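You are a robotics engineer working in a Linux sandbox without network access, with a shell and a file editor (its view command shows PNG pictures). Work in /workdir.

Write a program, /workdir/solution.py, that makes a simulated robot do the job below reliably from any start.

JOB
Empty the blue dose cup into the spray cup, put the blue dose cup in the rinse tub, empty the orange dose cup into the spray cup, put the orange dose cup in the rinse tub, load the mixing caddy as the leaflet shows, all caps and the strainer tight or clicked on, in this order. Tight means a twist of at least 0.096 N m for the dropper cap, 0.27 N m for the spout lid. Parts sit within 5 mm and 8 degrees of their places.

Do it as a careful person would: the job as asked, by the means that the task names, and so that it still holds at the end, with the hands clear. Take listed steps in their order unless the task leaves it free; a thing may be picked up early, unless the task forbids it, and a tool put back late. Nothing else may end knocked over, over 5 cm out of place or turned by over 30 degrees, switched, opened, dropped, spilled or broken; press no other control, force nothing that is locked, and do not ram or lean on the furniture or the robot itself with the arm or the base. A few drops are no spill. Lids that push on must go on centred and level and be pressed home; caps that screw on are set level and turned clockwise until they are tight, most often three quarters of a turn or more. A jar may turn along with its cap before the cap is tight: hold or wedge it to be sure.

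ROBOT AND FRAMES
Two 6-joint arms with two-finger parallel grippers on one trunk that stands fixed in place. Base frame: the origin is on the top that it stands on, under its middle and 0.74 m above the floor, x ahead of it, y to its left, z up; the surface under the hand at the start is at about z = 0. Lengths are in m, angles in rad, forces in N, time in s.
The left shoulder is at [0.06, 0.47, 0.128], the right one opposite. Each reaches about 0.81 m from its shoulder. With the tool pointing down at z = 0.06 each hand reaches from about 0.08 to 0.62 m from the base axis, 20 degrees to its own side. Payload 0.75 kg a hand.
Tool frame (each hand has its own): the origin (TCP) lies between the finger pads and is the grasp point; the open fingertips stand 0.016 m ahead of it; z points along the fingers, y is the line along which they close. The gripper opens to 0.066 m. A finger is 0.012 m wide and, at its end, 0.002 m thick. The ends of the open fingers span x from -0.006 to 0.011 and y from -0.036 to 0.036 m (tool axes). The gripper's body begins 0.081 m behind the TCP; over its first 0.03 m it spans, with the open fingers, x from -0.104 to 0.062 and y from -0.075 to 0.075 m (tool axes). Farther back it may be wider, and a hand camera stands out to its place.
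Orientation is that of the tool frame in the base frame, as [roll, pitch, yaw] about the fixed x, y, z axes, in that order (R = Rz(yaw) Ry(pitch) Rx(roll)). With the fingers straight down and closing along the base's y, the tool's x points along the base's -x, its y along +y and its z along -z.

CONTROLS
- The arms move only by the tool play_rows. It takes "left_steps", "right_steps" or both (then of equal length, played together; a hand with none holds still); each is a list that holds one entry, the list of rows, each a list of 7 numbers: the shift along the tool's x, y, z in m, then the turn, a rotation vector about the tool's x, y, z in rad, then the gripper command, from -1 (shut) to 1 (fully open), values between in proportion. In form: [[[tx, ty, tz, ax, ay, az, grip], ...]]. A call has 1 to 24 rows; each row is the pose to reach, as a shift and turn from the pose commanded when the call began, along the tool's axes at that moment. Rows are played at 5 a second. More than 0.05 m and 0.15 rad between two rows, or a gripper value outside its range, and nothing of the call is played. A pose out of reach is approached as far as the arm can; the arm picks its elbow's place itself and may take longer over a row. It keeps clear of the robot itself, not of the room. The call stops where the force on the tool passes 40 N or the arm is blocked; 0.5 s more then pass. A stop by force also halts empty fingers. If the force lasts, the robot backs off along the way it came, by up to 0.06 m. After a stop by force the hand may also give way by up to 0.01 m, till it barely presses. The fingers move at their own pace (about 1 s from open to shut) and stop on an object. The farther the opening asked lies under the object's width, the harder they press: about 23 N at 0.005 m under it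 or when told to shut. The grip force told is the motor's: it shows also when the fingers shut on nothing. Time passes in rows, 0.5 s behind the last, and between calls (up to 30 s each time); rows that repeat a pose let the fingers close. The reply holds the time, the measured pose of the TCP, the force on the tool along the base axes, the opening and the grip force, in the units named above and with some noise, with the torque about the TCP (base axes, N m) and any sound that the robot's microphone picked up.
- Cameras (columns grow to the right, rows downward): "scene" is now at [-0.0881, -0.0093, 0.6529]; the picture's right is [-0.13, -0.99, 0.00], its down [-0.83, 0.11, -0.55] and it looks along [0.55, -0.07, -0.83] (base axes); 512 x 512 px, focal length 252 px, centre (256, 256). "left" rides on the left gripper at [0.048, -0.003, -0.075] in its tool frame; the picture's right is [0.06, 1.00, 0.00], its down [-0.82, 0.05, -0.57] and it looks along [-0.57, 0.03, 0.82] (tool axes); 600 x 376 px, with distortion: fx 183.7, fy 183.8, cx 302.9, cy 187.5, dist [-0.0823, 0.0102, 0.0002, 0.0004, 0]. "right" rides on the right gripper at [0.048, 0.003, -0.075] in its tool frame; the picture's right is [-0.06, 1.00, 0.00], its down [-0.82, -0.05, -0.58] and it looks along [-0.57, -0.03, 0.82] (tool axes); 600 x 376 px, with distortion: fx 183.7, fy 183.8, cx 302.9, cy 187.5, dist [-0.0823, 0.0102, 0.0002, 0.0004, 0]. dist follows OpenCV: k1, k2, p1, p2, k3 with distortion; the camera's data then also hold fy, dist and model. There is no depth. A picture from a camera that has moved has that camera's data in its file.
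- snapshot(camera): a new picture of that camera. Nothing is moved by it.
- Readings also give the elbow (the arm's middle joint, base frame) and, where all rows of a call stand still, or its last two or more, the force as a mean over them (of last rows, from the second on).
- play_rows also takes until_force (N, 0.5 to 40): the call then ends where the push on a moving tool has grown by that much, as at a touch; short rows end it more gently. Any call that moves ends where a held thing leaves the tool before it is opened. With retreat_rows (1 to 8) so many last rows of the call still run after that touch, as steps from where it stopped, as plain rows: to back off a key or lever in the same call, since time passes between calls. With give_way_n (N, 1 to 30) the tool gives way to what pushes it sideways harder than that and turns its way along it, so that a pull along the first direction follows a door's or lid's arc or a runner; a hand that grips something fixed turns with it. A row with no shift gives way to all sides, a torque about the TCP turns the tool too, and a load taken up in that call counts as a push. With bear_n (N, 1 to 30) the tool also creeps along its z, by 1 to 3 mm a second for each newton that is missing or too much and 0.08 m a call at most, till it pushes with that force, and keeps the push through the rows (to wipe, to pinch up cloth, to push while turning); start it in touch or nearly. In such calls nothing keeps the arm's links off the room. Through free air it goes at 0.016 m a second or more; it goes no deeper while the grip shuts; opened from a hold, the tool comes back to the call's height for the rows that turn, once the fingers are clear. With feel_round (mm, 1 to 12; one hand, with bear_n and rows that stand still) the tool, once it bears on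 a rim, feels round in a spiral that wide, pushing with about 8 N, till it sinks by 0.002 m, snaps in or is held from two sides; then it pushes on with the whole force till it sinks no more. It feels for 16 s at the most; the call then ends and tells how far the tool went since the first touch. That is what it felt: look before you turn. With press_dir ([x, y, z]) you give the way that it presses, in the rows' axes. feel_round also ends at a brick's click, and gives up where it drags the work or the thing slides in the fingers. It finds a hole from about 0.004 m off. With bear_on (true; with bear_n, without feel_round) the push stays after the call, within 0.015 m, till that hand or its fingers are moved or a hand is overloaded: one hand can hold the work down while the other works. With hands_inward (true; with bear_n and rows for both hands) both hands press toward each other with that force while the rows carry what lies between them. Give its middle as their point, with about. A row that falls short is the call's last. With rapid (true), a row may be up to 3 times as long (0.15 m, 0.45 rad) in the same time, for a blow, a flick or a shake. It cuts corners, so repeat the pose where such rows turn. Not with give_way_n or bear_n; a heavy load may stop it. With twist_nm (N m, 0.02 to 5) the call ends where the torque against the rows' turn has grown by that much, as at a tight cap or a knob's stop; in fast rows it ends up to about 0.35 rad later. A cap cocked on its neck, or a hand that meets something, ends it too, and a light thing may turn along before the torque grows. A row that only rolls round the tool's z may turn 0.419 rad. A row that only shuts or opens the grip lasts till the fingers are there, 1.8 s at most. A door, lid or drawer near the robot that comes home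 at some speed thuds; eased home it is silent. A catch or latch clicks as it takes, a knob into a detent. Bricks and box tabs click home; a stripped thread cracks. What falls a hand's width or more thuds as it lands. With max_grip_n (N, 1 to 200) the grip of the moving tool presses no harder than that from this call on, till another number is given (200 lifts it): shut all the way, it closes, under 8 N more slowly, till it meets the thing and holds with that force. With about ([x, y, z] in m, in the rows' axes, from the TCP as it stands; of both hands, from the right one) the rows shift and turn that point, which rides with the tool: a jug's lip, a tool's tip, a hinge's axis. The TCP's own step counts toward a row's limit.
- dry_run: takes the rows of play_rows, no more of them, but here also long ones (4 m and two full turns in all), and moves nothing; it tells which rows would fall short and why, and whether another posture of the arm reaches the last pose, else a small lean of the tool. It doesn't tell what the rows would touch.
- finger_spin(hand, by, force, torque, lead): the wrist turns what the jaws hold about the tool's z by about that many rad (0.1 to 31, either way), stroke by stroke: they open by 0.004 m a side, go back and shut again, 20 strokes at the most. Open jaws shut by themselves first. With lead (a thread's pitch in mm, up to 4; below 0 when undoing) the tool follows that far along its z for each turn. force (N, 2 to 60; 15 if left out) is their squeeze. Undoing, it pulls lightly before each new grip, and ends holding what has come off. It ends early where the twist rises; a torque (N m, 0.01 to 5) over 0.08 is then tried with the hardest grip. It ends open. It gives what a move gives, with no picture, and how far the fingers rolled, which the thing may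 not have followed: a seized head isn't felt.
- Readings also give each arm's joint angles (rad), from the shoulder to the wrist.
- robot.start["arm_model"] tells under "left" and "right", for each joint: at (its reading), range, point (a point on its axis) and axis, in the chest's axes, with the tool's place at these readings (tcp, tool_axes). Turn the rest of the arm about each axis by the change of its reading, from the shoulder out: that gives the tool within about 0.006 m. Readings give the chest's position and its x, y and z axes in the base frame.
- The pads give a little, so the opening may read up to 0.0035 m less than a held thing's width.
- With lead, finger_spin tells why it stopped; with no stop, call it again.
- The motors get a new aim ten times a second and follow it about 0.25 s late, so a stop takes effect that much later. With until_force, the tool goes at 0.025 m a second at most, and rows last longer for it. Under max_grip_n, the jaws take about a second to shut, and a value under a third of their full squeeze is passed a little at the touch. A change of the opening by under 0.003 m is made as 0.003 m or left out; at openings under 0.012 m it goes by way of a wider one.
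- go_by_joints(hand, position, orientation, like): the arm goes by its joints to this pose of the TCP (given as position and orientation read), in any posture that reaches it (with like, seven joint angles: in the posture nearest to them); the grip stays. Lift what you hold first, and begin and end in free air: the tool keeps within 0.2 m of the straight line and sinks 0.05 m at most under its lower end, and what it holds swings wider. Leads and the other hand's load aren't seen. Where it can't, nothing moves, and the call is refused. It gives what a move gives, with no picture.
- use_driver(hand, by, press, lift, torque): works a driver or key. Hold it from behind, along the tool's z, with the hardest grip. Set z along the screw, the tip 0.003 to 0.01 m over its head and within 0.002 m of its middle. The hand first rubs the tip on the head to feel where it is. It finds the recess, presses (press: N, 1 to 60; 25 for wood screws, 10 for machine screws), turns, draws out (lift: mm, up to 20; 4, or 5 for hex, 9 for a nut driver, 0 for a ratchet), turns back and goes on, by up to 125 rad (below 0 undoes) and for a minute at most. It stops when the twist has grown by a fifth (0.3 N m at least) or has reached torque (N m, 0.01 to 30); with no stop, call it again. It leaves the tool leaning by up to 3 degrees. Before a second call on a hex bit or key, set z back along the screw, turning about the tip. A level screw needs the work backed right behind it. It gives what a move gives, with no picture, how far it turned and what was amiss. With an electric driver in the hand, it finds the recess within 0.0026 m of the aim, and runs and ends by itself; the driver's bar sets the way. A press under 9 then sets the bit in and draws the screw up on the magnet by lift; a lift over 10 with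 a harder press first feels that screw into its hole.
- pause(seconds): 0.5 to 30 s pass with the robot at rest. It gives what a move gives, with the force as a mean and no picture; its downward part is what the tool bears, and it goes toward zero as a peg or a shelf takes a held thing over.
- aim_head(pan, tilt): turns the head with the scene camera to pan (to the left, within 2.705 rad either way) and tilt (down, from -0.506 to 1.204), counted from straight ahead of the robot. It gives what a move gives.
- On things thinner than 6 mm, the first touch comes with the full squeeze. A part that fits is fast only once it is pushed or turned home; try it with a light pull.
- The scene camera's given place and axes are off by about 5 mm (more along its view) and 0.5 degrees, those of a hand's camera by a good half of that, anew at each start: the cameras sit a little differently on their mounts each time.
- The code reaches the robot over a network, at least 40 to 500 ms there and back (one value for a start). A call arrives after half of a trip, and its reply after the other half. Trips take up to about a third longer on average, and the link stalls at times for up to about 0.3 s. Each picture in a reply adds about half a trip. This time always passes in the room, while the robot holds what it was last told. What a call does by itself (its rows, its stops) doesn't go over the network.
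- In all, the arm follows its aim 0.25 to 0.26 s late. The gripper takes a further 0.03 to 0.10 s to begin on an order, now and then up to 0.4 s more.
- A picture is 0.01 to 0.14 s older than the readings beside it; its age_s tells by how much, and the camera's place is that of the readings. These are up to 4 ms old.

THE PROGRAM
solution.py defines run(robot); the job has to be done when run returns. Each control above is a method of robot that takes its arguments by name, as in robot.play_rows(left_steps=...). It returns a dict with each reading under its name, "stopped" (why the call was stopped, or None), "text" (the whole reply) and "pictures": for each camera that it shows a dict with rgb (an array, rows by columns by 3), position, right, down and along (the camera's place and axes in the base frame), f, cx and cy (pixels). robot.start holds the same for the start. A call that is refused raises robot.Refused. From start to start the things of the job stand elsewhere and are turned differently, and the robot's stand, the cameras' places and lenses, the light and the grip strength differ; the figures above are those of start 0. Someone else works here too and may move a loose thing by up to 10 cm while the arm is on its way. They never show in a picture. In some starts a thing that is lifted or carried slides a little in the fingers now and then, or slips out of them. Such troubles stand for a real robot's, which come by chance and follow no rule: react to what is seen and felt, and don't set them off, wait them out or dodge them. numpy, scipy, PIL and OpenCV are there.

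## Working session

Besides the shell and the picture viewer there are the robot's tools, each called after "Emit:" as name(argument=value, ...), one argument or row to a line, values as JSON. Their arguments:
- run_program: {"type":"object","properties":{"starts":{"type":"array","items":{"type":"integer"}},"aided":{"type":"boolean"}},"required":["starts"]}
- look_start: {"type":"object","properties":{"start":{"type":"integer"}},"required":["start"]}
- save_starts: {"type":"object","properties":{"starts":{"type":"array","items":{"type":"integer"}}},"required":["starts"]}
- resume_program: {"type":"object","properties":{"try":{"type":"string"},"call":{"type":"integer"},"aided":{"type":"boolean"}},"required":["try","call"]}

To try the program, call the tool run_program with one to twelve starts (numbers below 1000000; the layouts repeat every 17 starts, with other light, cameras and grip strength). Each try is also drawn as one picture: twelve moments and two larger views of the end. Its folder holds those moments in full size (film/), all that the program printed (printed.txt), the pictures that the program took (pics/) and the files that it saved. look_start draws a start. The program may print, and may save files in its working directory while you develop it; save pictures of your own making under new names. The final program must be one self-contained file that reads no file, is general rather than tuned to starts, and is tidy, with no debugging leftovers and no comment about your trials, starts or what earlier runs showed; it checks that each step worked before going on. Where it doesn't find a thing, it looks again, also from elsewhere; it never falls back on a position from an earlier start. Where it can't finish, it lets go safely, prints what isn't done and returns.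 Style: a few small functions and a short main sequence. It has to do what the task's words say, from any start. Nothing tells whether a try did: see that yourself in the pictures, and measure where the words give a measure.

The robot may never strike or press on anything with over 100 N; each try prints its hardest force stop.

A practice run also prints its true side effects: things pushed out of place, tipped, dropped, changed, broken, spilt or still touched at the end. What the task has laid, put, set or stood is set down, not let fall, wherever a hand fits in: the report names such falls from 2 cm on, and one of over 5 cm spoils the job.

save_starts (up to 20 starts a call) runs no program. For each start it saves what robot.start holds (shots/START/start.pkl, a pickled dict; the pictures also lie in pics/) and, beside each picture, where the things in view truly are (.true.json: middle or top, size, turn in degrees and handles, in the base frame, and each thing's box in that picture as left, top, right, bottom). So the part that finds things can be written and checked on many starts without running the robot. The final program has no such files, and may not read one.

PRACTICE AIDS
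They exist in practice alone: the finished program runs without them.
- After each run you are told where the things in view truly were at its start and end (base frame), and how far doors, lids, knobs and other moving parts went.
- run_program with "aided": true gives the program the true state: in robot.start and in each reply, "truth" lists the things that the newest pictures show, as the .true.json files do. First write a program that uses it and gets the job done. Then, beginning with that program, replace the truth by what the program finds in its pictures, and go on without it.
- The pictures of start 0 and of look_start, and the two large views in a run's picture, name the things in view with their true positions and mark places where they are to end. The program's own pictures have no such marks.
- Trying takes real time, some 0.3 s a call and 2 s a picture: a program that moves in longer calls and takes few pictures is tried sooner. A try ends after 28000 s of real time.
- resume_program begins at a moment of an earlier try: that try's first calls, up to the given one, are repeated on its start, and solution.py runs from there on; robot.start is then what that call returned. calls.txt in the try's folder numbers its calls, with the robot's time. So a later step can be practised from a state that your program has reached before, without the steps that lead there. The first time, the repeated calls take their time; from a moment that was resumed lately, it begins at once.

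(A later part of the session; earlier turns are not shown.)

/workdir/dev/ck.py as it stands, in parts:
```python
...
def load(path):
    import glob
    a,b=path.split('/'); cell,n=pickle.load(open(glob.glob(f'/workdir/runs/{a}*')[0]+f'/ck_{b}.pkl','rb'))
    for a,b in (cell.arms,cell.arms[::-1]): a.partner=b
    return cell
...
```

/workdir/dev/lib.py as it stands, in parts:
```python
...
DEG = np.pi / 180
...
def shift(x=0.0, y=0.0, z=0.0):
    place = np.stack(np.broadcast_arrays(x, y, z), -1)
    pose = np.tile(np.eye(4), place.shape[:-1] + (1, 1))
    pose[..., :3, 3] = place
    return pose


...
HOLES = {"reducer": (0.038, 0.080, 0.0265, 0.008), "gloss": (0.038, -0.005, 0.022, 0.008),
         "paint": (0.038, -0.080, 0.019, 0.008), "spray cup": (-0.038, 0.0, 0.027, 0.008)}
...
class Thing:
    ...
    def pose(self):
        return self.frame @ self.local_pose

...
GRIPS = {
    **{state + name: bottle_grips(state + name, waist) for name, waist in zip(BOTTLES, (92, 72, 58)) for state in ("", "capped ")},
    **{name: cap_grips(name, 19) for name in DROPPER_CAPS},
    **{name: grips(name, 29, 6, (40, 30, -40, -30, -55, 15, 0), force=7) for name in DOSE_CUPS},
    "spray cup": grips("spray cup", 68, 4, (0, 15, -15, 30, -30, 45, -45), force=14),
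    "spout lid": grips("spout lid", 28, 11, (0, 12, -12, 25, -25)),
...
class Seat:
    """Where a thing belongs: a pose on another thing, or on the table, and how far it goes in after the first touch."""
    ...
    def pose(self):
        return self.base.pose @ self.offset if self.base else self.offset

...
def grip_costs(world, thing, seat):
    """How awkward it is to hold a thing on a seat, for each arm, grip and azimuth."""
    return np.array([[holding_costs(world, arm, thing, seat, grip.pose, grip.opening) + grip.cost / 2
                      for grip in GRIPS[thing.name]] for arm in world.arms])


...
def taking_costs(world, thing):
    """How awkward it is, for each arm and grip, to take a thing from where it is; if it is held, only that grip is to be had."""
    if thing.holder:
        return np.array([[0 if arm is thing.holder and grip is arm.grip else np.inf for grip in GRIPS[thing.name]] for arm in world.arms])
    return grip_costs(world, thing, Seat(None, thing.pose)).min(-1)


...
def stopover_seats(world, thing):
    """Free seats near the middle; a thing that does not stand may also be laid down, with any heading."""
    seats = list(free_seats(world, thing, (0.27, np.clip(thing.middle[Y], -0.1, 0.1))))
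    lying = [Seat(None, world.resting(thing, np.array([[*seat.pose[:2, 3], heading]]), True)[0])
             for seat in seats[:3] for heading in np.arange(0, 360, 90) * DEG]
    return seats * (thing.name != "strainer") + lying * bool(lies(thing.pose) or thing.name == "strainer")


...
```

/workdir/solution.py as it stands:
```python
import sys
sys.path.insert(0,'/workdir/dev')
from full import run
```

```bash
cd /workdir/src; cat p2_shapes.py p3_vision.py
```

```text
# ---------------------------------------------------------------- shapes

GROUND, TABLE, WOOD, BLACK, GREY, SLATE, WHITE, ORANGE, BLUE, SKY, YELLOW, RED, PURPLE, CLEAR, OTHER = range(15)
EDGE = np.dtype([("point", float, 3), ("tangent", float, 3), ("outward", float, 3),
                 ("inner", int), ("outer", int), ("liquid", bool)])


def edges(point, tangent, outward, inner, outer):
    """Points of an outline with the colours on both sides."""
    found = np.zeros(len(point), EDGE)
    for field, value in zip(EDGE.names, (point, tangent, outward, inner, outer)):
        found[field] = value
    return found


def circle(count):
    angle = np.arange(count) * 2 * np.pi / count
    return np.stack([np.cos(angle), np.sin(angle), 0 * angle], -1)


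class Lathe:
    """A round shape with its foot at z = 0.

    The profile runs up the outside as (radius, height, rounding, colour from here on), in mm.
    """

    CELL, BORDER = 0.25 * MM, 0.05

    def __init__(self, *profile):
        corners = np.array([row[:2] for row in profile], float) * MM
        rings = [(*corners[0], profile[0][3], False)]
        for i, (_, _, rounding, colour) in enumerate(profile[1:-1], 1):
            before, after = unit(corners[i] - corners[i - 1]), unit(corners[i + 1] - corners[i])
            marked = colour != rings[-1][2] or (before @ after < 0.7 and rounding < 2)
            if rounding:
                start, end = corners[i] - rounding * MM * before, corners[i] + rounding * MM * after
                middle = 0.2 * (start + end) + 0.6 * corners[i]
                rings += [(*start, rings[-1][2], False), (*middle, colour, marked), (*end, colour, False)]
            else:
                rings.append((*corners[i], colour, marked))
        rings.append((*corners[-1], OTHER, False))
        self.r, self.z, self.colours, self.marked = map(np.array, zip(*rings))
        self.radius, self.height = self.r.max(), self.z.max()
        self.middle, self.reach = UP * self.height / 2, np.hypot(self.radius, self.height / 2)
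        storeys = np.linspace(0, self.height, int(self.height / 0.012) + 2)[1:-1]
        r, z = np.r_[self.r, np.interp(storeys, self.z, self.r)], np.r_[self.z, storeys]
        self.skin = (r[:, None, None] * circle(12) + z[:, None, None] * UP).reshape(-1, 3)
        tilts = np.arange(70, 110) * DEG
        heights = (np.outer(np.sin(tilts), self.r) - np.outer(np.cos(tilts), self.z - self.height / 2)).max(-1)
        self.lying_tilt, self.lying_height = tilts[heights.argmin()], heights.min()
        self.field, self.opaque = self.distance_map(), self

    def distance_map(self):
        cells = np.stack([self.r, self.z + self.BORDER], -1) / self.CELL
        size = (np.array([self.height + 2 * self.BORDER, self.radius + self.BORDER]) / self.CELL).astype(int)
        solid = cv2.fillPoly(np.zeros(size, np.uint8), [cells.round().astype(np.int32)], 1)
        return self.CELL * (cv2.distanceTransform(1 - solid, cv2.DIST_L2, 5) - cv2.distanceTransform(solid, cv2.DIST_L2, 5))

    def distance(self, points):
        rows = np.clip((points[..., 2] + self.BORDER) / self.CELL + 0.5, 0, self.field.shape[0] - 1)
        columns = np.minimum(norm(points[..., :2]) / self.CELL + 0.5, self.field.shape[1] - 1)
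        return self.field[rows.astype(int), columns.astype(int)]

    def outline(self, eye):
        """Rims, creases and side lines as an eye sees them, the hidden ones included."""
        step = unit(np.stack([np.diff(self.r), np.diff(self.z)], -1))
        radial = circle(48)
        points = self.r[:, None, None] * radial + self.z[:, None, None] * UP
        runs = step[:, :1, None] * radial + step[:, 1:, None] * UP
        normals = step[:, 1:, None] * radial - step[:, :1, None] * UP
        facing = (normals * (eye - points[:-1])).sum(-1) > 0
        convex = step[:-1, 0] * step[1:, 1] - step[:-1, 1] * step[1:, 0] > -1e-6
        below, above = facing[:-1], facing[1:]
        i, k = np.nonzero(((below != above) & convex[:, None]) | (below & above & self.marked[1:-1, None]))
        from_below = below[i, k]
        rims = edges(points[i + 1, k], np.cross(UP, radial[k]), np.where(from_below[:, None], runs[i, k], -runs[i + 1, k]),
                     self.colours[i + ~from_below], np.where(from_below & above[i, k], self.colours[i + 1], OTHER))
        return np.concatenate([rims, self.side_lines(eye, step)])

    def facing(self, poses, eye):
        """The same poses, spun so that their x points toward the eye."""
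        return along(poses[:, :3, 3], poses[:, :3, 2], eye - poses[:, :3, 3])

    def side_lines(self, eye, step):
        way = np.r_[0, np.cumsum(np.hypot(np.diff(self.r), np.diff(self.z)))]
        spots = np.arange(MM, way[-1], min(self.radius / 8, 3 * MM))
        band = np.searchsorted(way, spots) - 1
        r, z, (dr, dz) = np.interp(spots, way, self.r), np.interp(spots, way, self.z), step[band].T
        cosine = (r + dr * (eye[2] - z) / np.maximum(dz, 1e-6)) / (norm(eye[:2]) + 1e-9)
        seen = np.tile(np.nonzero((dz > 0.3) & (np.abs(cosine) < 0.97))[0], 2)
        angle = np.arctan2(eye[1], eye[0]) + np.arccos(cosine[seen]) * np.repeat([1, -1], len(seen) // 2)
        radial = np.stack([np.cos(angle), np.sin(angle), 0 * angle], -1)
        r, z, dr, dz = (value[seen, None] for value in (r, z, dr, dz))
        return edges(r * radial + z * UP, dr * radial + dz * UP, dz * radial - dr * UP, self.colours[band[seen]], OTHER)


class ClearCup(Lathe):
    """A cup of which mostly the white paint in it shows."""

    def __init__(self, radius, height, level):
        super().__init__((0, 0, 0, CLEAR), (radius, 0, 1, CLEAR), (radius, height, 0, CLEAR), (0, height, 0, CLEAR))
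        self.opaque = Lathe((0, 0, 0, WHITE), (radius - 0.3, 0, 2, WHITE), (radius - 0.3, level, 0, WHITE), (0, level, 0, WHITE))

    def outline(self, eye):
        paint, wall = self.opaque.outline(eye), super().outline(eye)
        depth = self.opaque.height - paint["point"][:, 2]
        paint["liquid"] = depth < 1e-6
        return np.concatenate([paint[paint["liquid"] | (depth > 0.006)], wall[wall["point"][:, 2] > self.opaque.height + 0.015]])


class Block:
    """A shape between two level rectangles, each given as (z, x from, x to, y from, y to) in mm."""

    def __init__(self, low, high, top=BLACK, side=BLACK, holes=(), spacing=22):
        self.corners = MM * np.array([[(x0, y0, z), (x1, y0, z), (x1, y1, z), (x0, y1, z)] for z, x0, x1, y0, y1 in (low, high)])
        points = self.corners.reshape(-1, 3)
        self.planes = np.unique(ConvexHull(points).equations.round(6) + 0.0, axis=0)
        self.middle, self.height = points.mean(0), high[0] * MM
        self.reach = norm(points - self.middle).max()
        self.top, self.side, self.holes, self.colours = top, side, holes, np.array([top])
        self.skin = self.surface_points(np.multiply(spacing, MM))
        self.opaque = self

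    def surface_points(self, spacing):
        size = np.ptp(self.corners.reshape(-1, 3), axis=0)
        shares = grid(*(np.linspace(0, 1, int(count) + 2) for count in size / spacing))
        shares = shares[(shares % 1 == 0).any(-1)]
        low, high = ((1 - shares) * level[0] + shares * level[2] for level in self.corners)
        return low + shares[:, 2:] * (high - low)

    def distance(self, points):
        distance = (self.planes[:, :3] @ points.reshape(-1, 3).T + self.planes[:, 3:]).max(0).reshape(points.shape[:-1])
        for x, y, radius, floor in self.holes:
            distance = np.maximum(distance, np.minimum(radius - norm(points[..., :2] - (x, y)), points[..., 2] - floor))
        return distance

    def facing(self, poses, eye):
        return poses

    def outline(self, eye):
        found = []
        for i in range(4):
            (low_from, high_from), (low_to, high_to) = self.corners[:, i], self.corners[:, (i + 1) % 4]
            tangent = unit(low_to - low_from)
            slope = unit(np.cross(np.cross(tangent, high_from - low_from), tangent))
            facing = np.cross(tangent, slope) @ (eye - low_from) > 0
            lines = [(high_from, high_to, np.cross(tangent, UP), self.top, self.side if facing else OTHER)]
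            for start, end, outward, inner, outer in lines + [(low_from, low_to, -slope, self.side, OTHER)] * bool(facing):
                points = np.linspace(start, end, int(norm(end - start) / (6 * MM)) + 2)[1:-1]
                found.append(edges(points, tangent, outward, inner, outer))
        for x, y, radius, _ in self.holes:
            radial = circle(32)
            found.append(edges((x, y, self.height) + radius * radial, np.cross(UP, radial), -radial, self.top, self.side))
        return np.concatenate(found)


class Tub(Block):
    """An open box."""

    def __init__(self, length, width, height, wall, colour):
        super().__init__(*levels(length, width, 0, height), colour, colour)
        self.hollow = Block(*levels(length - 2 * wall, width - 2 * wall, wall, 3 * height))

    def distance(self, points):
        return np.maximum(super().distance(points), -self.hollow.distance(points))


def levels(length, width, *heights):
    return [(z, -length / 2, length / 2, -width / 2, width / 2) for z in heights]


# ---------------------------------------------------------------- pictures

TABLE_RGB = np.array([119, 148, 127], np.float32)
# Ranges of hue, saturation and brightness, in the light that gives the table TABLE_RGB.
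PALETTE = (
    (TABLE, (-170, -120), (0.045, 0.14), (-0.9, 0.4)),
    (GROUND, (-170, -120), (0.05, 0.14), (-0.8, 0.4)),
    (GROUND, (-65, -25), (0.06, 0.16), (-0.6, 0.4)),
    (WOOD, (-65, -25), (0.045, 0.14), (-1.3, 0.35)),
    (BLACK, (-360, 360), (-1, 0.045), (-9, -0.35)),
    (BLACK, (-360, 360), (-1, 0.11), (-9, -0.95)),
    (GREY, (-360, 360), (-1, 0.042), (-9, 0.2)),
    (GREY, (-360, 360), (-1, 0.11), (-9, -0.95)),
    (SLATE, (-360, 360), (-1, 0.035), (-0.55, 0.0)),
    (WHITE, (-360, 360), (-1, 0.045), (-0.12, 9)),
    (ORANGE, (-62, -20), (0.165, 1), (-9, 9)),
    (BLUE, (98, 142), (0.115, 1), (-9, 0.5)),
    (BLUE, (95, 155), (0.06, 1), (-9, -0.5)),
    (SKY, (100, 170), (0.025, 0.22), (-0.45, 9)),
    (YELLOW, (-108, -66), (0.12, 1), (-0.9, 9)),
    (RED, (-14, 14), (0.16, 1), (-9, 9)),
    (PURPLE, (42, 88), (0.07, 1), (-9, 0.4)),
)


@lru_cache
def colour_table():
    """How surely each shade is each colour, from 0 to 1."""
    red, green, blue = grid(*[np.arange(80) * 4.0 + 2] * 3).T
    total = red + green + blue + 30
    features = (np.arctan2(blue - green, red - green) / DEG, np.hypot(blue - green, red - green) / total,
                np.log(total / (TABLE_RGB.sum() + 30)))
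    table = np.zeros((len(total), OTHER + 1), np.float32)
    for colour, *ranges in PALETTE:
        inside = [np.clip(0.5 + np.minimum(value - low, high - value) / blur, 0, 1)
                  for value, (low, high), blur in zip(features, ranges, (12, 0.025, 0.2))]
        table[:, colour] = np.maximum(table[:, colour], np.prod(inside, 0))
    return table


def shade_of(rgb):
    cell = np.clip(rgb / 4, 0, 79).astype(np.int32)
    return (cell[..., 0] * 80 + cell[..., 1]) * 80 + cell[..., 2]


class View:
    """A picture with the camera that took it and the robot's parts as they stood."""

    def __init__(self, camera, picture, robot_bodies):
        self.camera, self.rgb, self.robot_bodies = camera, picture["rgb"], robot_bodies
        axes = Rotation.from_matrix(np.stack([picture["right"], picture["down"], picture["along"]], -1))
        self.setting = camera.setting(pose_of(picture["position"], axes.as_matrix()))
        self.focal = np.array([picture["f"], picture.get("fy", picture["f"])])
        self.centre = np.array([picture["cx"], picture["cy"]]) - 0.5
        self.lens = picture.get("dist", np.zeros(5))
        pixels = self.rgb[::2, ::2].reshape(-1, 3).astype(np.float32)
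        table = pixels[(pixels[:, 1] > 1.15 * pixels[:, 0]) & (pixels[:, 1] > 1.08 * pixels[:, 2]) & (pixels[:, 1] > 50)]
        if len(table) > 1500:
            camera.gain = TABLE_RGB / np.median(table, 0)
        self.gain, self.shades = camera.gain, shade_of(self.rgb * camera.gain)
        self.refresh()

    def refresh(self):
        self.pose = self.camera.camera_at(self.setting)
        self.eye = self.pose[:3, 3]

    def twists(self):
        return self.camera.belief.twists(self.camera.slot, lambda errors: self.camera.camera_at(self.setting, errors))

    def project(self, points):
        """Pixels of points, and whether they lie in the picture."""
        x, y, depth = (self.pose[:3, :3].T @ (points - self.eye).reshape(-1, 3).T).reshape(3, *points.shape[:-1])
        x, y = x / np.maximum(depth, 1e-3), y / np.maximum(depth, 1e-3)
        (k1, k2, p1, p2), square = self.lens[:4], x * x + y * y
        scale = 1 + square * (k1 + k2 * square) + 2 * (p2 * x + p1 * y)
        column = (x * scale + square * p2) * self.focal[0] + self.centre[0]
        row = (y * scale + square * p1) * self.focal[1] + self.centre[1]
        inside = (column > 3) & (row > 3) & (column < self.rgb.shape[1] - 4) & (row < self.rgb.shape[0] - 4) & (square < 5)
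        return np.stack([column, row], -1).clip(-100, 1000), inside

    def shades_at(self, points):
        pixels, inside = self.project(points)
        cells = (pixels * inside[..., None] + 0.5).astype(int)
        return self.shades[cells[..., 1], cells[..., 0]], inside

    def brightness(self, points):
        pixels = self.project(points)[0][None].astype(np.float32)
        return np.median(cv2.remap(self.rgb, pixels, None, cv2.INTER_LINEAR).sum(-1))

    def strips(self, pixels, normals, offsets):
        """The colours along a line across each outline point."""
        lines = pixels[:, None] + offsets[:, None] * normals[:, None]
        image, sideways = self.rgb.astype(np.float32), normals[:, None, ::-1] * (1, -1)
        return sum(cv2.remap(image, (lines + k * sideways).astype(np.float32), None, cv2.INTER_CUBIC, borderMode=cv2.BORDER_REPLICATE)
                   for k in (-1, 0, 1)) * (self.gain / 3)


def hidden(eye, points, bodies, margin):
    """Whether the lines of sight to points pass through one of the bodies, or nearer to it than the margin."""
    length, rays = norm(points - eye), unit(points - eye)
    blocked = np.zeros(len(points), bool)
    for shape, pose in bodies:
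        middle = pose[:3, :3] @ shape.opaque.middle + pose[:3, 3] - eye
        nearest = rays @ middle
        half = np.sqrt(np.maximum((shape.opaque.reach + margin) ** 2 - middle @ middle + nearest ** 2, 0))
        start, end = np.maximum(nearest - half, 0), np.minimum(nearest + half, length - 2 * MM)
        near = np.nonzero((start < end) & ~blocked)[0]
        if not len(near):
            continue
        way = np.linspace(start[near], end[near], 24, axis=-1)
        distance = shape.opaque.distance(carry(inverse(pose), eye + way[..., None] * rays[near, None]))
        blocked[near] = (distance < np.minimum(0.1 * (length[near, None] - way) - 0.8 * MM, margin)).any(-1)
    return blocked


def find_edges(view, outline, pixels, normals, reach):
    """For each outline point: how far out along its normal the fitting edge lies, and how sure that is."""
    offsets = np.arange(-np.ceil(reach.max()) - 4, np.ceil(reach.max()) + 4.1, 0.5)
    strips = view.strips(pixels, normals, offsets)
    strength = 2 * norm(gaussian_filter1d(strips, 1.2, axis=1, order=1))
    inner = gaussian_filter1d(colour_table()[shade_of(strips), outline["inner"][:, None]], 1.0, axis=1)
    before, behind = np.roll(inner, 4, 1), np.roll(inner, -4, 1)
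    clear, crease = (outline["inner"] == CLEAR)[:, None], (outline["inner"] == outline["outer"])[:, None]
    fine = np.clip((5 - reach[:, None]) / 2.5, 0, 1)
    colours = np.where(crease, 0, np.maximum(before - behind, 0)) + fine * np.where(clear, 0.5, 0.08 + 0.3 * before)
    peak = (strength >= np.roll(strength, 1, 1)) & (strength >= np.roll(strength, -1, 1)) & (np.abs(offsets) <= reach[:, None])
    sureness = peak * np.clip((strength - 2) / 6, 0, 1) * colours
    best = (sureness * np.sqrt(np.minimum(strength, 25)) * np.exp(-(offsets / reach[:, None]) ** 2)).argmax(1).clip(1, len(offsets) - 2)
    rows = np.arange(len(best))
    left, middle, right = (strength[rows, best + k] for k in (-1, 0, 1))
    between = np.clip((left - right) / np.minimum(left - 2 * middle + right, -1e-6), -1, 1)
    return offsets[best] + 0.25 * between, np.minimum(sureness[rows, best], 1)


@lru_cache(None)
def sketch(shape, direction):
    """Pairs of points just inside and outside a shape's outline, and its colour there, from a rough direction."""
    eye = shape.middle + 0.4 * unit(np.array(direction) + 0.01)
    outline = shape.outline(eye)
    outline = outline[(outline["inner"] != outline["outer"]) & (outline["inner"] != CLEAR)]
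    outline = outline[~hidden(eye, outline["point"], [(shape, np.eye(4))], -0.5 * MM)]
    outline = outline[np.linspace(0, len(outline) - 1, min(len(outline), int(24 + 400 * shape.reach))).astype(int)]
    sight = unit(outline["point"] - eye)
    across = unit(np.cross(outline["tangent"], sight))
    across *= np.sign((across * outline["outward"]).sum(-1, keepdims=True)) * np.clip(shape.reach / 5, 3 * MM, 4.5 * MM)
    return np.stack([outline["point"] - across, outline["point"] + across], 1), outline["inner"]


def resemblance(view, shape, poses):
    """How well a picture shows a shape at each of many poses, 1 at best; the more poses, the fewer points."""
    stride = 1 + min(len(poses) // 700, 3)
    poses = shape.facing(poses, view.eye)
    eyes = carry(inverse(poses), view.eye[None])[:, 0]
    directions = np.round(4 * unit(eyes - shape.middle)).astype(int)
    groups, scores = directions @ (100, 10, 1), np.zeros(len(poses))
    for group in np.unique(groups):
        members = groups == group
        direction = directions[members.argmax()]
        pairs, colours = (values[::stride] for values in sketch(shape, tuple(direction)))
        shades, inside = view.shades_at(carry(poses[members], pairs.swapaxes(0, 1)[:, None]))
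        inner, outer = colour_table()[shades, colours]
        ground_inside, ground_outside = colour_table()[shades, np.where(colours == WOOD, TABLE, GROUND)]
        votes = inner * (1 - 0.85 * outer) + 0.45 * (1 - inner) * ((1 - ground_inside) * ground_outside - ground_inside)
        scores[members] = (inside.all(0) * votes).sum(-1) / np.maximum(inside.all(0).sum(-1), 0.6 * len(colours))
    return scores
```

```bash
cd /workdir/dev; cat full.py tr.py ck.py build.py ed.py su.sh lg.sh; cat cfg.json; ls; df -h /workdir | tail -1
```

```text
# dev: the whole job with tracing and a checkpoint before each step
from tr import *
CFG=json.load(open('/workdir/dev/cfg.json'))
_rec=World.reconsider
def reconsider(self,thing,views,reach):
    p=thing.pose; _rec(self,thing,views,reach); g=gap(p,thing.pose)
    if np.abs(g).max()>1e-9: note('reconsidered',thing.name,(p[:3,3]).round(3),round(tilt_of(p)/DEG),'->',thing.pose[:3,3].round(3),round(tilt_of(thing.pose)/DEG))
    if reach>.1 or CFG.get('keep_views'): os.makedirs('views',exist_ok=True); c=G['cell']; R=c.robot; c.robot=None; [setattr(a,'robot',None) for a in c.arms]; pickle.dump((c,thing,views),open(f'views/{R.n}_{thing.name}.pkl','wb')); c.robot=R; [setattr(a,'robot',R) for a in c.arms]
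World.reconsider=reconsider
_pt=lib.plan_twist
def plan_twist(*a):
    r=_pt(*a); note('plan_twist',short(r)); return r
lib.plan_twist=plan_twist
def gaps(cell):
    note('GAPS',' '.join(f'{abbr(t.name)}:{truth_gap(t)[0]},{truth_gap(t)[2]}/{truth_gap(t)[3]}' for t in cell.world.known(PARTS) if truth_gap(t)))
@guarded
def run(robot):
    cell=begin(robot,CFG.get('ck')); R=G['R']
    if not CFG.get('ck'): cell.steps=list(steps_of_job(cell.world)); cell.number=0
    try:
        if not CFG.get('ck'): lib.survey(cell); note('FOUND',' '.join(f'{abbr(t.name)}:{t.middle.round(3)},{tilt_of(t.pose)/DEG:.0f}' if t.known else abbr(t.name)+':MISSING' for t in cell.world.things.values())); gaps(cell)
        while cell.steps and cell.number<CFG.get('until',99):
            checkpoint(cell,str(cell.number)); note('STEP',cell.number,cell.steps[0][0],'real',round(time.time()-T0))
            attempt(cell,*cell.steps[0][1:]); cell.steps.pop(0); cell.number+=1
        print('DONE',cell.number); note('DONE')
    except (Trouble,robot.Refused) as trouble:
        note('GIVING UP',trouble); print('GIVING UP at',cell.number,trouble)
        with suppress(robot.Refused): lib.recover(cell,False)
    cell.rest(); checkpoint(cell,'end')
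# dev: tracing, checkpoints
from dv import *
import os,traceback,functools
T0=time.time()
LOG=open('out.txt','a',buffering=1) if os.path.basename(os.getcwd())!='dev' else sys.stdout
G={'R':None,'cell':None,'depth':0,'npic':0}
def note(*a):
    R=G['R']; print(f"[{R.n if R else 0:4d}]"+'  '*G['depth'],*a,file=LOG)
class Rec:
    def __init__(s,robot,n=0):
        s.r=robot; s.n=n; s.log=[('start',{},robot.start)]; s.start=robot.start; s.Refused=robot.Refused; s.truth={}; s.last=robot.start
    def __getattr__(s,n):
        def f(**k):
            r=getattr(s.r,n)(**k); s.n+=1; s.last=r
            s.log.append((n,k,{a:b for a,b in r.items() if a!='pictures'}))
            if r.get('stopped'): note('STOPPED',r['stopped'])
            t=r.get('text','')
            for line in t.split('\n'):
                if not line.startswith(('clock','left_','right_','chest','head','taken','right joints','left joints')) and line.strip(): note('TEXT',line[:200])
            for x in r.get('truth') or []:
                if isinstance(x,dict) and 'name' in x:
                    try: s.truth[truth_name(x)]=x
                    except Exception: pass
            return r
        return f
    def save(s): pickle.dump(s.log,open('log.pkl','wb'))
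def short(x):
    if isinstance(x,(Thing,ArmModel,Head)): return x.name
    if isinstance(x,Grip): return f'grip(w{x.width*1000:.0f},l{np.arctan2(-x.pose[0,2],-x.pose[2,2])/DEG:.0f})'
    if isinstance(x,Hold): return f'hold({x.arm.name},{short(x.grip)},{len(x.poses) if x.poses.ndim>2 else 1})'
    if isinstance(x,Seat): return f'seat({short(x.base)},{x.pose[:3,3].round(3)})'
    if isinstance(x,(float,np.floating)): return f'{x:.4g}'
    if isinstance(x,np.ndarray): return str(x.round(3)) if x.size<=6 else ('P'+str(x[:3,3].round(3)) if x.shape==(4,4) else '..')
    if isinstance(x,(Cell,World)): return ''
    if isinstance(x,(tuple,list)): return '('+','.join(short(y) for y in x[:6])+')'
    if isinstance(x,(str,int,bool,type(None))): return str(x)
    return type(x).__name__
def wrap(owner,name,result=False):
    f=getattr(owner,name)
    @functools.wraps(f)
    def g(*a,**k):
        note(name,*[short(x) for x in a],*[f'{p}={short(x)}' for p,x in k.items()]); G['depth']+=1
        try: r=f(*a,**k)
        except Trouble as e:
            if not getattr(e,'told',0): note('TROUBLE',e); e.told=1
            raise
        finally: G['depth']-=1
        if result: note(' ->',short(r))
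        return r
    setattr(owner,name,g)
    if owner is lib: globals()[name]=g
def abbr(n): w=n.split(); return w[0][:5] if len(w)==1 else w[0][:3]+'_'+w[1][:3]
_look=Cell.look
def look(self,camera,*focus,vague=False):
    w=self.world; before={t:t.local_pose for t in w.known()}; tool0=camera.tool if camera is not w.head else None
    sh=_look(self,camera,*focus,vague=vague); v=self.view; G['npic']+=1; n=G['R'].n
    mv={t:gap(p,t.local_pose) for t,p in before.items()}
    note('look',camera.name,'' if tool0 is None else 'dtool '+str((gap(tool0,camera.tool)[:3]*1000).round(1)),' '.join(f"{abbr(t.name)}:{100*x:.0f}"+(f"({norm(mv[t][:3])*1000:.1f},{norm(mv[t][3:])/DEG:.1f})" if norm(mv[t][:3])>.001 or norm(mv[t][3:])>DEG else '') for t,x in sh.items() if x<.5 and t.name!='leaflet' or t in focus or t.holder or norm(mv[t][:3])>.001 or norm(mv[t][3:])>DEG))
    if G.get('ov',True):
        os.makedirs('ov',exist_ok=True); cv2.imwrite(f'ov/{n:04d}_{camera.name}.jpg',overlay(w,v,1.5)[...,::-1],[1,85])
    return sh
Cell.look=look
_settle=Arm.settle
def settle(self,tool,*a,**k):
    n=G['R'].n; r=_settle(self,tool,*a,**k); g=gap(tool,self.tool); note('settle',self.name,'calls',G['R'].n-n,'err',(g[:3]*1000).round(1),(g[3:]*1000).round(0)); return r
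Arm.settle=settle
_sf=Arm.set_fingers
def sf(self,*a,**k):
    t=self.tool; r=_sf(self,*a,**k); note('fingers',self.name,short(a),'->',self.width,self.reply[self.name+'_finger_force'],'moved',(gap(t,self.tool)[:3]*1000).round(1)); return r
Arm.set_fingers=sf
def checkpoint(cell,tag):
    R=cell.robot; cell.robot=None
    for a in cell.arms: a.robot=None
    pickle.dump((cell,R.n),open(f'ck_{tag}.pkl','wb')); cell.robot=R
    for a in cell.arms: a.robot=R
    note('CHECKPOINT',tag,'call',R.n)
def begin(robot,ck=None):
    if ck:
        cell,n=pickle.load(open(ck if ck.startswith('/') else '/workdir/runs/'+ck,'rb')); R=Rec(robot,n); cell.robot=R
        for a in cell.arms:
            q=a.q; a.robot=R; a.learned=np.clip(a.learned,-.003,.003) if 'old' in G else a.learned
            if a.name+'_position' in robot.start: a.read(robot.start)
            if norm(q-a.q)>.03: print('RESUME MISMATCH',a.name,q-a.q); G['R']=R; a.take_command()
        for a,b in (cell.arms,cell.arms[::-1]): a.partner=b
        G['R']=R
    else:
        R=G['R']=Rec(robot); cell=Cell(R)
    G['cell']=cell
    return cell
def guarded(f):
    def run(robot):
        t0=time.time()
        try: f(robot)
        except Exception: s=traceback.format_exc(); note(s); print(s[-600:])
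        finally:
            G['R'].save(); print('real',round(time.time()-t0),'cpu',round(time.process_time()),'calls',G['R'].n)
    return run
def truth_gap(thing):
    x=G['R'].truth.get(thing.name)
    return x and (np.round(1000*(np.array(x.get('centre',x.get('top')))-thing.middle),1),'tilt',x.get('tilt'),round(tilt_of(thing.pose)/DEG,1))
for n in('pick','inspect','survey','set_down','let_go','stopover','find','tour','recover','park','pour','press','make_room'): wrap(lib,n,n in('inspect','stopover'))

_follow=Arm.follow
def follow(self,waypoints,*a,**k):
    q0=self.q; le=self.learned.copy(); r=_follow(self,waypoints,*a,**k)
    if r and k.get('free',True) and k.get('push') is None:
        held=[t.name for t in G['cell'].world.known() if t.holder is self] if G['cell'] else []
        pickle.dump((self.name,q0,np.array(waypoints),self.q,le,held),open('moves.pkl','ab'))
    return r
Arm.follow=follow
def tr(n): x=G['R'].truth.get(n); return x and (x['centre'],x['yaw'],x['tilt'],x.get('foot_top_z'))
for n in('screw_on','approach','lower'): wrap(lib,n,n=='lower')
_stroke=lib.stroke
def stroke(cap,twist,count):
    r=_stroke(cap,twist,count); a=twist.arm; jar=G.get('jar') or dict(zip(DROPPER_CAPS,BOTTLES)).get(cap.name,'spray cup')
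    note('stroke',count,short(twist.grip),'resisted',r,'cap z',(cap.pose[2,3]*1000).round(1),tr(cap.name),jar and tr(jar)); return r
lib.stroke=stroke
_br=View.brightness
def br(self,p):
    r=_br(self,p); note('brightness',r); return r
View.brightness=br
wrap(lib,'find_open_end')
from dv import *
def load(path):
    import glob
    a,b=path.split('/'); cell,n=pickle.load(open(glob.glob(f'/workdir/runs/{a}*')[0]+f'/ck_{b}.pkl','rb'))
    for a,b in (cell.arms,cell.arms[::-1]): a.partner=b
    return cell
def why(w,arm,q,width=None,without=()):
    out=[]
    for i,(shape,pose) in enumerate(arm.bodies(q,width)[:-1]):
        p=carry(pose,shape.skin)
        for name,b in [(t.name,(t.shape,t.pose)) for t in w.known() if t not in without]+[('fix%d'%k,f) for k,f in enumerate(FIXTURES)]+[('partner%d'%k,f) for k,f in enumerate(arm.partner.bodies())]:
            out.append((round(float(1000*clearance(p,[b]).min()),1),i,name))
        out.append((round(float(1000*p[:,2].min()),1),i,'table'))
    return sorted(out)[:3]
"""python3 build.py -> /workdir/dev/lib.py (all parts concatenated); `final` also writes solution.py"""
import glob,sys
src=''.join(open(f).read() for f in sorted(glob.glob('/workdir/src/p*.py')))
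open('/workdir/dev/lib.py','w').write(src)
if 'final' in sys.argv: open('/workdir/solution.py','w').write(src)
def sub(p,*pairs):
    p='/workdir/src/'+p; s=open(p).read()
    for a,b in zip(pairs[::2],pairs[1::2]):
        if isinstance(a,tuple):
            i=s.index(a[0]); j=s.index(a[1],i) if a[1] else len(s); s=s[:i]+b+s[j:]
        else:
            assert s.count(a)==1,(p,a,s.count(a)); s=s.replace(a,b)
    open(p,'w').write(s)
#!/bin/bash
# su.sh RUN [starts]: summary of troubles
r=$1; shift
for d in $(if [ $# -gt 0 ]; then for s in "$@"; do echo /workdir/runs/${r}_start$s; done; else ls -d /workdir/runs/${r}_start*; fi); do echo "== $(basename $d) $(grep -c . $d/out.txt)"; grep -E "STEP|TROUBLE|GIVING|STOPPED|Traceback|Error|DONE" $d/out.txt | grep -v "torque grew" | sed -E 's/; the commanded pose.*//; s/ real [0-9]+//; s/  +/ /g' | awk '/STEP/{s=$0; next} {if(s){print s; s=""} k=$0; sub(/^\[[ 0-9]*\]/,"",k); if(k==p){n++}else{if(n)print "   x" n+1; n=0; print "   " $0}; p=k} END{if(n)print "   x" n+1}' | cut -c1-150; done
#!/bin/bash
# lg.sh RUN_startS from to [exclude regex]
awk -v a=$2 -v b=$3 '{n=substr($0,2,4)+0} /^\[/{if(n>=a&&n<=b)print}' /workdir/runs/$1/out.txt | grep -vE "CHECK|TEXT stopped|${4:-settle|fingers}" | sed -E 's/; the commanded.*//; s/dtool \[[^]]*\]//; s/  +/ /g; s/stopped in row/row/' | cut -c1-${W:-190}
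{"keep_views":0}
D.pkl
P0.pkl
W0.pkl
X.pkl
__pycache__
a1.py
a2.py
a3.py
a4.py
a5.py
a6.py
a7.py
b1.py
b2.py
b3.py
b4.py
b5.py
build.py
c1.py
c2.py
c3.py
c4.py
c5.py
cad0.py
cfg.json
ck.py
d1.py
d2.py
d3.py
d4.py
dv.py
e1.py
e10.py
e11.py
e12.py
e2.py
e3.py
e4.py
e5.py
e6.py
e7.py
e8.py
e9.py
ed.py
f1.py
full.py
g1.py
g2.py
g3.py
h1.py
kin0.py
lay.py
leaf.pkl
lg.sh
lib.py
mask_left.npy
mask_right.npy
pal.pkl
s1.py
sh.py
su.sh
survey0.py
t1.py
tr.py
v1.py
v2.py
vis0.py
/dev/vda        252G  4.3G   77G   6% /
```

```bash
cd /workdir/dev; export OMP_NUM_THREADS=1; python3 build.py; cat > l1.py <<'E'
from ck import *
import sys
for ckp,name in (('036_start1/6','paint'),('036_start6/4','reducer'),('036_start6/4','paint'),('036_start12/4','reducer')):
    c=load(ckp); w=c.world; t=w[name]
    print(ckp,name,t.pose[:3,3].round(3),t.pose[:3,2].round(2))
    tc=taking_costs(w,t)
    print([short for short in [round(np.arctan2(-g.pose[0,2],-g.pose[2,2])/DEG) for g in GRIPS[name]]])
    print('take',tc.round(1))
    x,y,_,fl=HOLES[name]; seat=Seat(w['caddy'],shift(x,y,fl),0.032-fl)
    print('final',grip_costs(w,t,seat).min(-1).round(1))
    for s in stopover_seats(w,t): print(s.pose[:3,3].round(2),s.pose[:3,2].round(1),grip_costs(w,t,s).min(-1)[1].round(1))
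E
python3 l1.py
```

```text
Traceback (most recent call last):
  File "/workdir/dev/l1.py", line 4, in <module>
    c=load(ckp); w=c.world; t=w[name]
  File "/workdir/dev/ck.py", line 4, in load
    a,b=path.split('/'); cell,n=pickle.load(open(glob.glob(f'/workdir/runs/{a}*')[0]+f'/ck_{b}.pkl','rb'))
                                            ~~~~^^^^^^^^^^^^^^^^^^^^^^^^^^^^^^^^^^^^^^^^^^^^^^^^^^^^^^^^^
FileNotFoundError: [Errno 2] No such file or directory: '/workdir/runs/036_start12/ck_6.pkl'
```

```bash
cd /workdir/dev; ./su.sh 036 0; ./lg.sh 036_start0 95 130; ./lg.sh 036_start0 200 240
```

```text
== 036_start0 296
[ 103] STEP 0 empty the blue dose cup
   [ 115] TROUBLE the blue dose cup cannot be tipped over the spray cup
[ 213] STEP 2 empty the orange dose cup
   x4
   [ 223] TROUBLE the orange dose cup cannot be tipped over the spray cup
   x6
   [ 297] GIVING UP the orange dose cup cannot be tipped over the spray cup
[ 95] look left ora_cap:41 bla_cap:0 dus_cap:84
[ 95] brightness 397.5
[ 95] brightness 397.5
[ 95] find spout lid
[ 95] inspect spout lid
[ 97] look left blu_dos:100(1.8,0.3) bla_cap:75(6.0,0.0)
[ 99] look left 
[ 99] -> bool
[ 99] find orange dose cup
[ 99] inspect orange dose cup
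[ 101] look left rin_tub:42
[ 103] look left 
[ 103] -> bool
[ 103] FOUND caddy:[ 0.337 -0.099 0.016],0 cup_boa:[0.338 0.152 0.004],0 bot_boa:[ 0.336 -0.339 0.004],0 rin_tub:[0.324 0.353 0.011],0 leafl:[ 0.647 -0.1 0.133],0 reduc:[ 0.458 -0.338 0.082]
[ 103] GAPS reduc:[-0.4 -0.2 -0.5],0/0.1 gloss:[ 0.2 -0.6 -0.3],0/0.1 paint:[0.7 0.2 0.5],0/0.1 spr_cup:[-1.4 -0.9 0. ],11/10.9 blu_dos:[-1.9 -0.4 1.1],0/0.2 ora_dos:[-4. -3.8 0.2],0/0.2 spo
[ 103] STEP 0 empty the blue dose cup real 310
[ 104] make_room spray cup function
[ 104] pick blue dose cup hold(left,grip(w33,l-55),1)
[ 104] approach blue dose cup hold(left,grip(w33,l-55),1)
[ 107] look left blu_dos:87(1.5,0.4) ora_cap:0
[ 110] look left blu_dos:84 bla_cap:80(2.7,0.1)
[ 115] look left blu_dos:99(0.5,1.4) bla_cap:91(1.7,0.0)
[ 115] pour blue dose cup spray cup
[ 115] TROUBLE the blue dose cup cannot be tipped over the spray cup
[ 115] recover keep_load=1
[ 117] look left blu_dos:97(0.3,1.1) bla_cap:0
[ 117] find rinse tub
[ 117] inspect rinse tub
[ 120] look right blu_dos:79
[ 122] look right blu_dos:45
[ 122] -> bool
[ 122] find black cap
[ 122] inspect black cap
[ 124] look right blu_dos:98 bla_cap:89(2.3,0.0)
[ 126] look right 
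[ 126] -> bool
[ 126] find_open_end black cap
[ 128] look right bla_cap:81
[ 128] brightness 147.0
[ 128] brightness 145.0
[ 129] pour blue dose cup spray cup
[ 129] TROUBLE the blue dose cup cannot be tipped over the spray cup
[ 129] recover keep_load=2
[ 201] look left blu_dos:97
[ 203] STEP 1 put the blue dose cup in the rinse tub real 544
[ 203] set_down blue dose cup seat(rinse tub,[0.356 0.366 0.004])
[ 206] look left rin_tub:86 blu_dos:97
[ 206] lower blue dose cup seat(rinse tub,[0.356 0.366 0.004])
[ 208] -> True
[ 208] let_go blue dose cup rinse tub
[ 212] look left blu_dos:99
[ 213] STEP 2 empty the orange dose cup real 559
[ 213] make_room spray cup function
[ 213] pick orange dose cup hold(left,grip(w33,l-55),1)
[ 213] approach orange dose cup hold(left,grip(w33,l-55),1)
[ 216] look left ora_dos:93
[ 218] look left ora_dos:74
[ 223] look left ora_dos:72(3.0,1.1)
[ 223] pour orange dose cup spray cup
[ 223] TROUBLE the orange dose cup cannot be tipped over the spray cup
[ 223] recover keep_load=1
[ 225] look left ora_dos:67(0.5,2.0)
[ 225] find rinse tub
[ 225] inspect rinse tub
[ 228] look right ora_dos:83
[ 230] look right ora_dos:51
[ 230] -> bool
[ 232] pour orange dose cup spray cup
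[ 232] TROUBLE the orange dose cup cannot be tipped over the spray cup
[ 232] recover keep_load=2
[ 234] look left bot_boa:26 ora_dos:67(0.5,1.7) bla_cap:30
[ 234] find rinse tub
[ 234] inspect rinse tub
[ 237] look right ora_dos:88
[ 239] look right ora_dos:43
[ 239] -> bool
```

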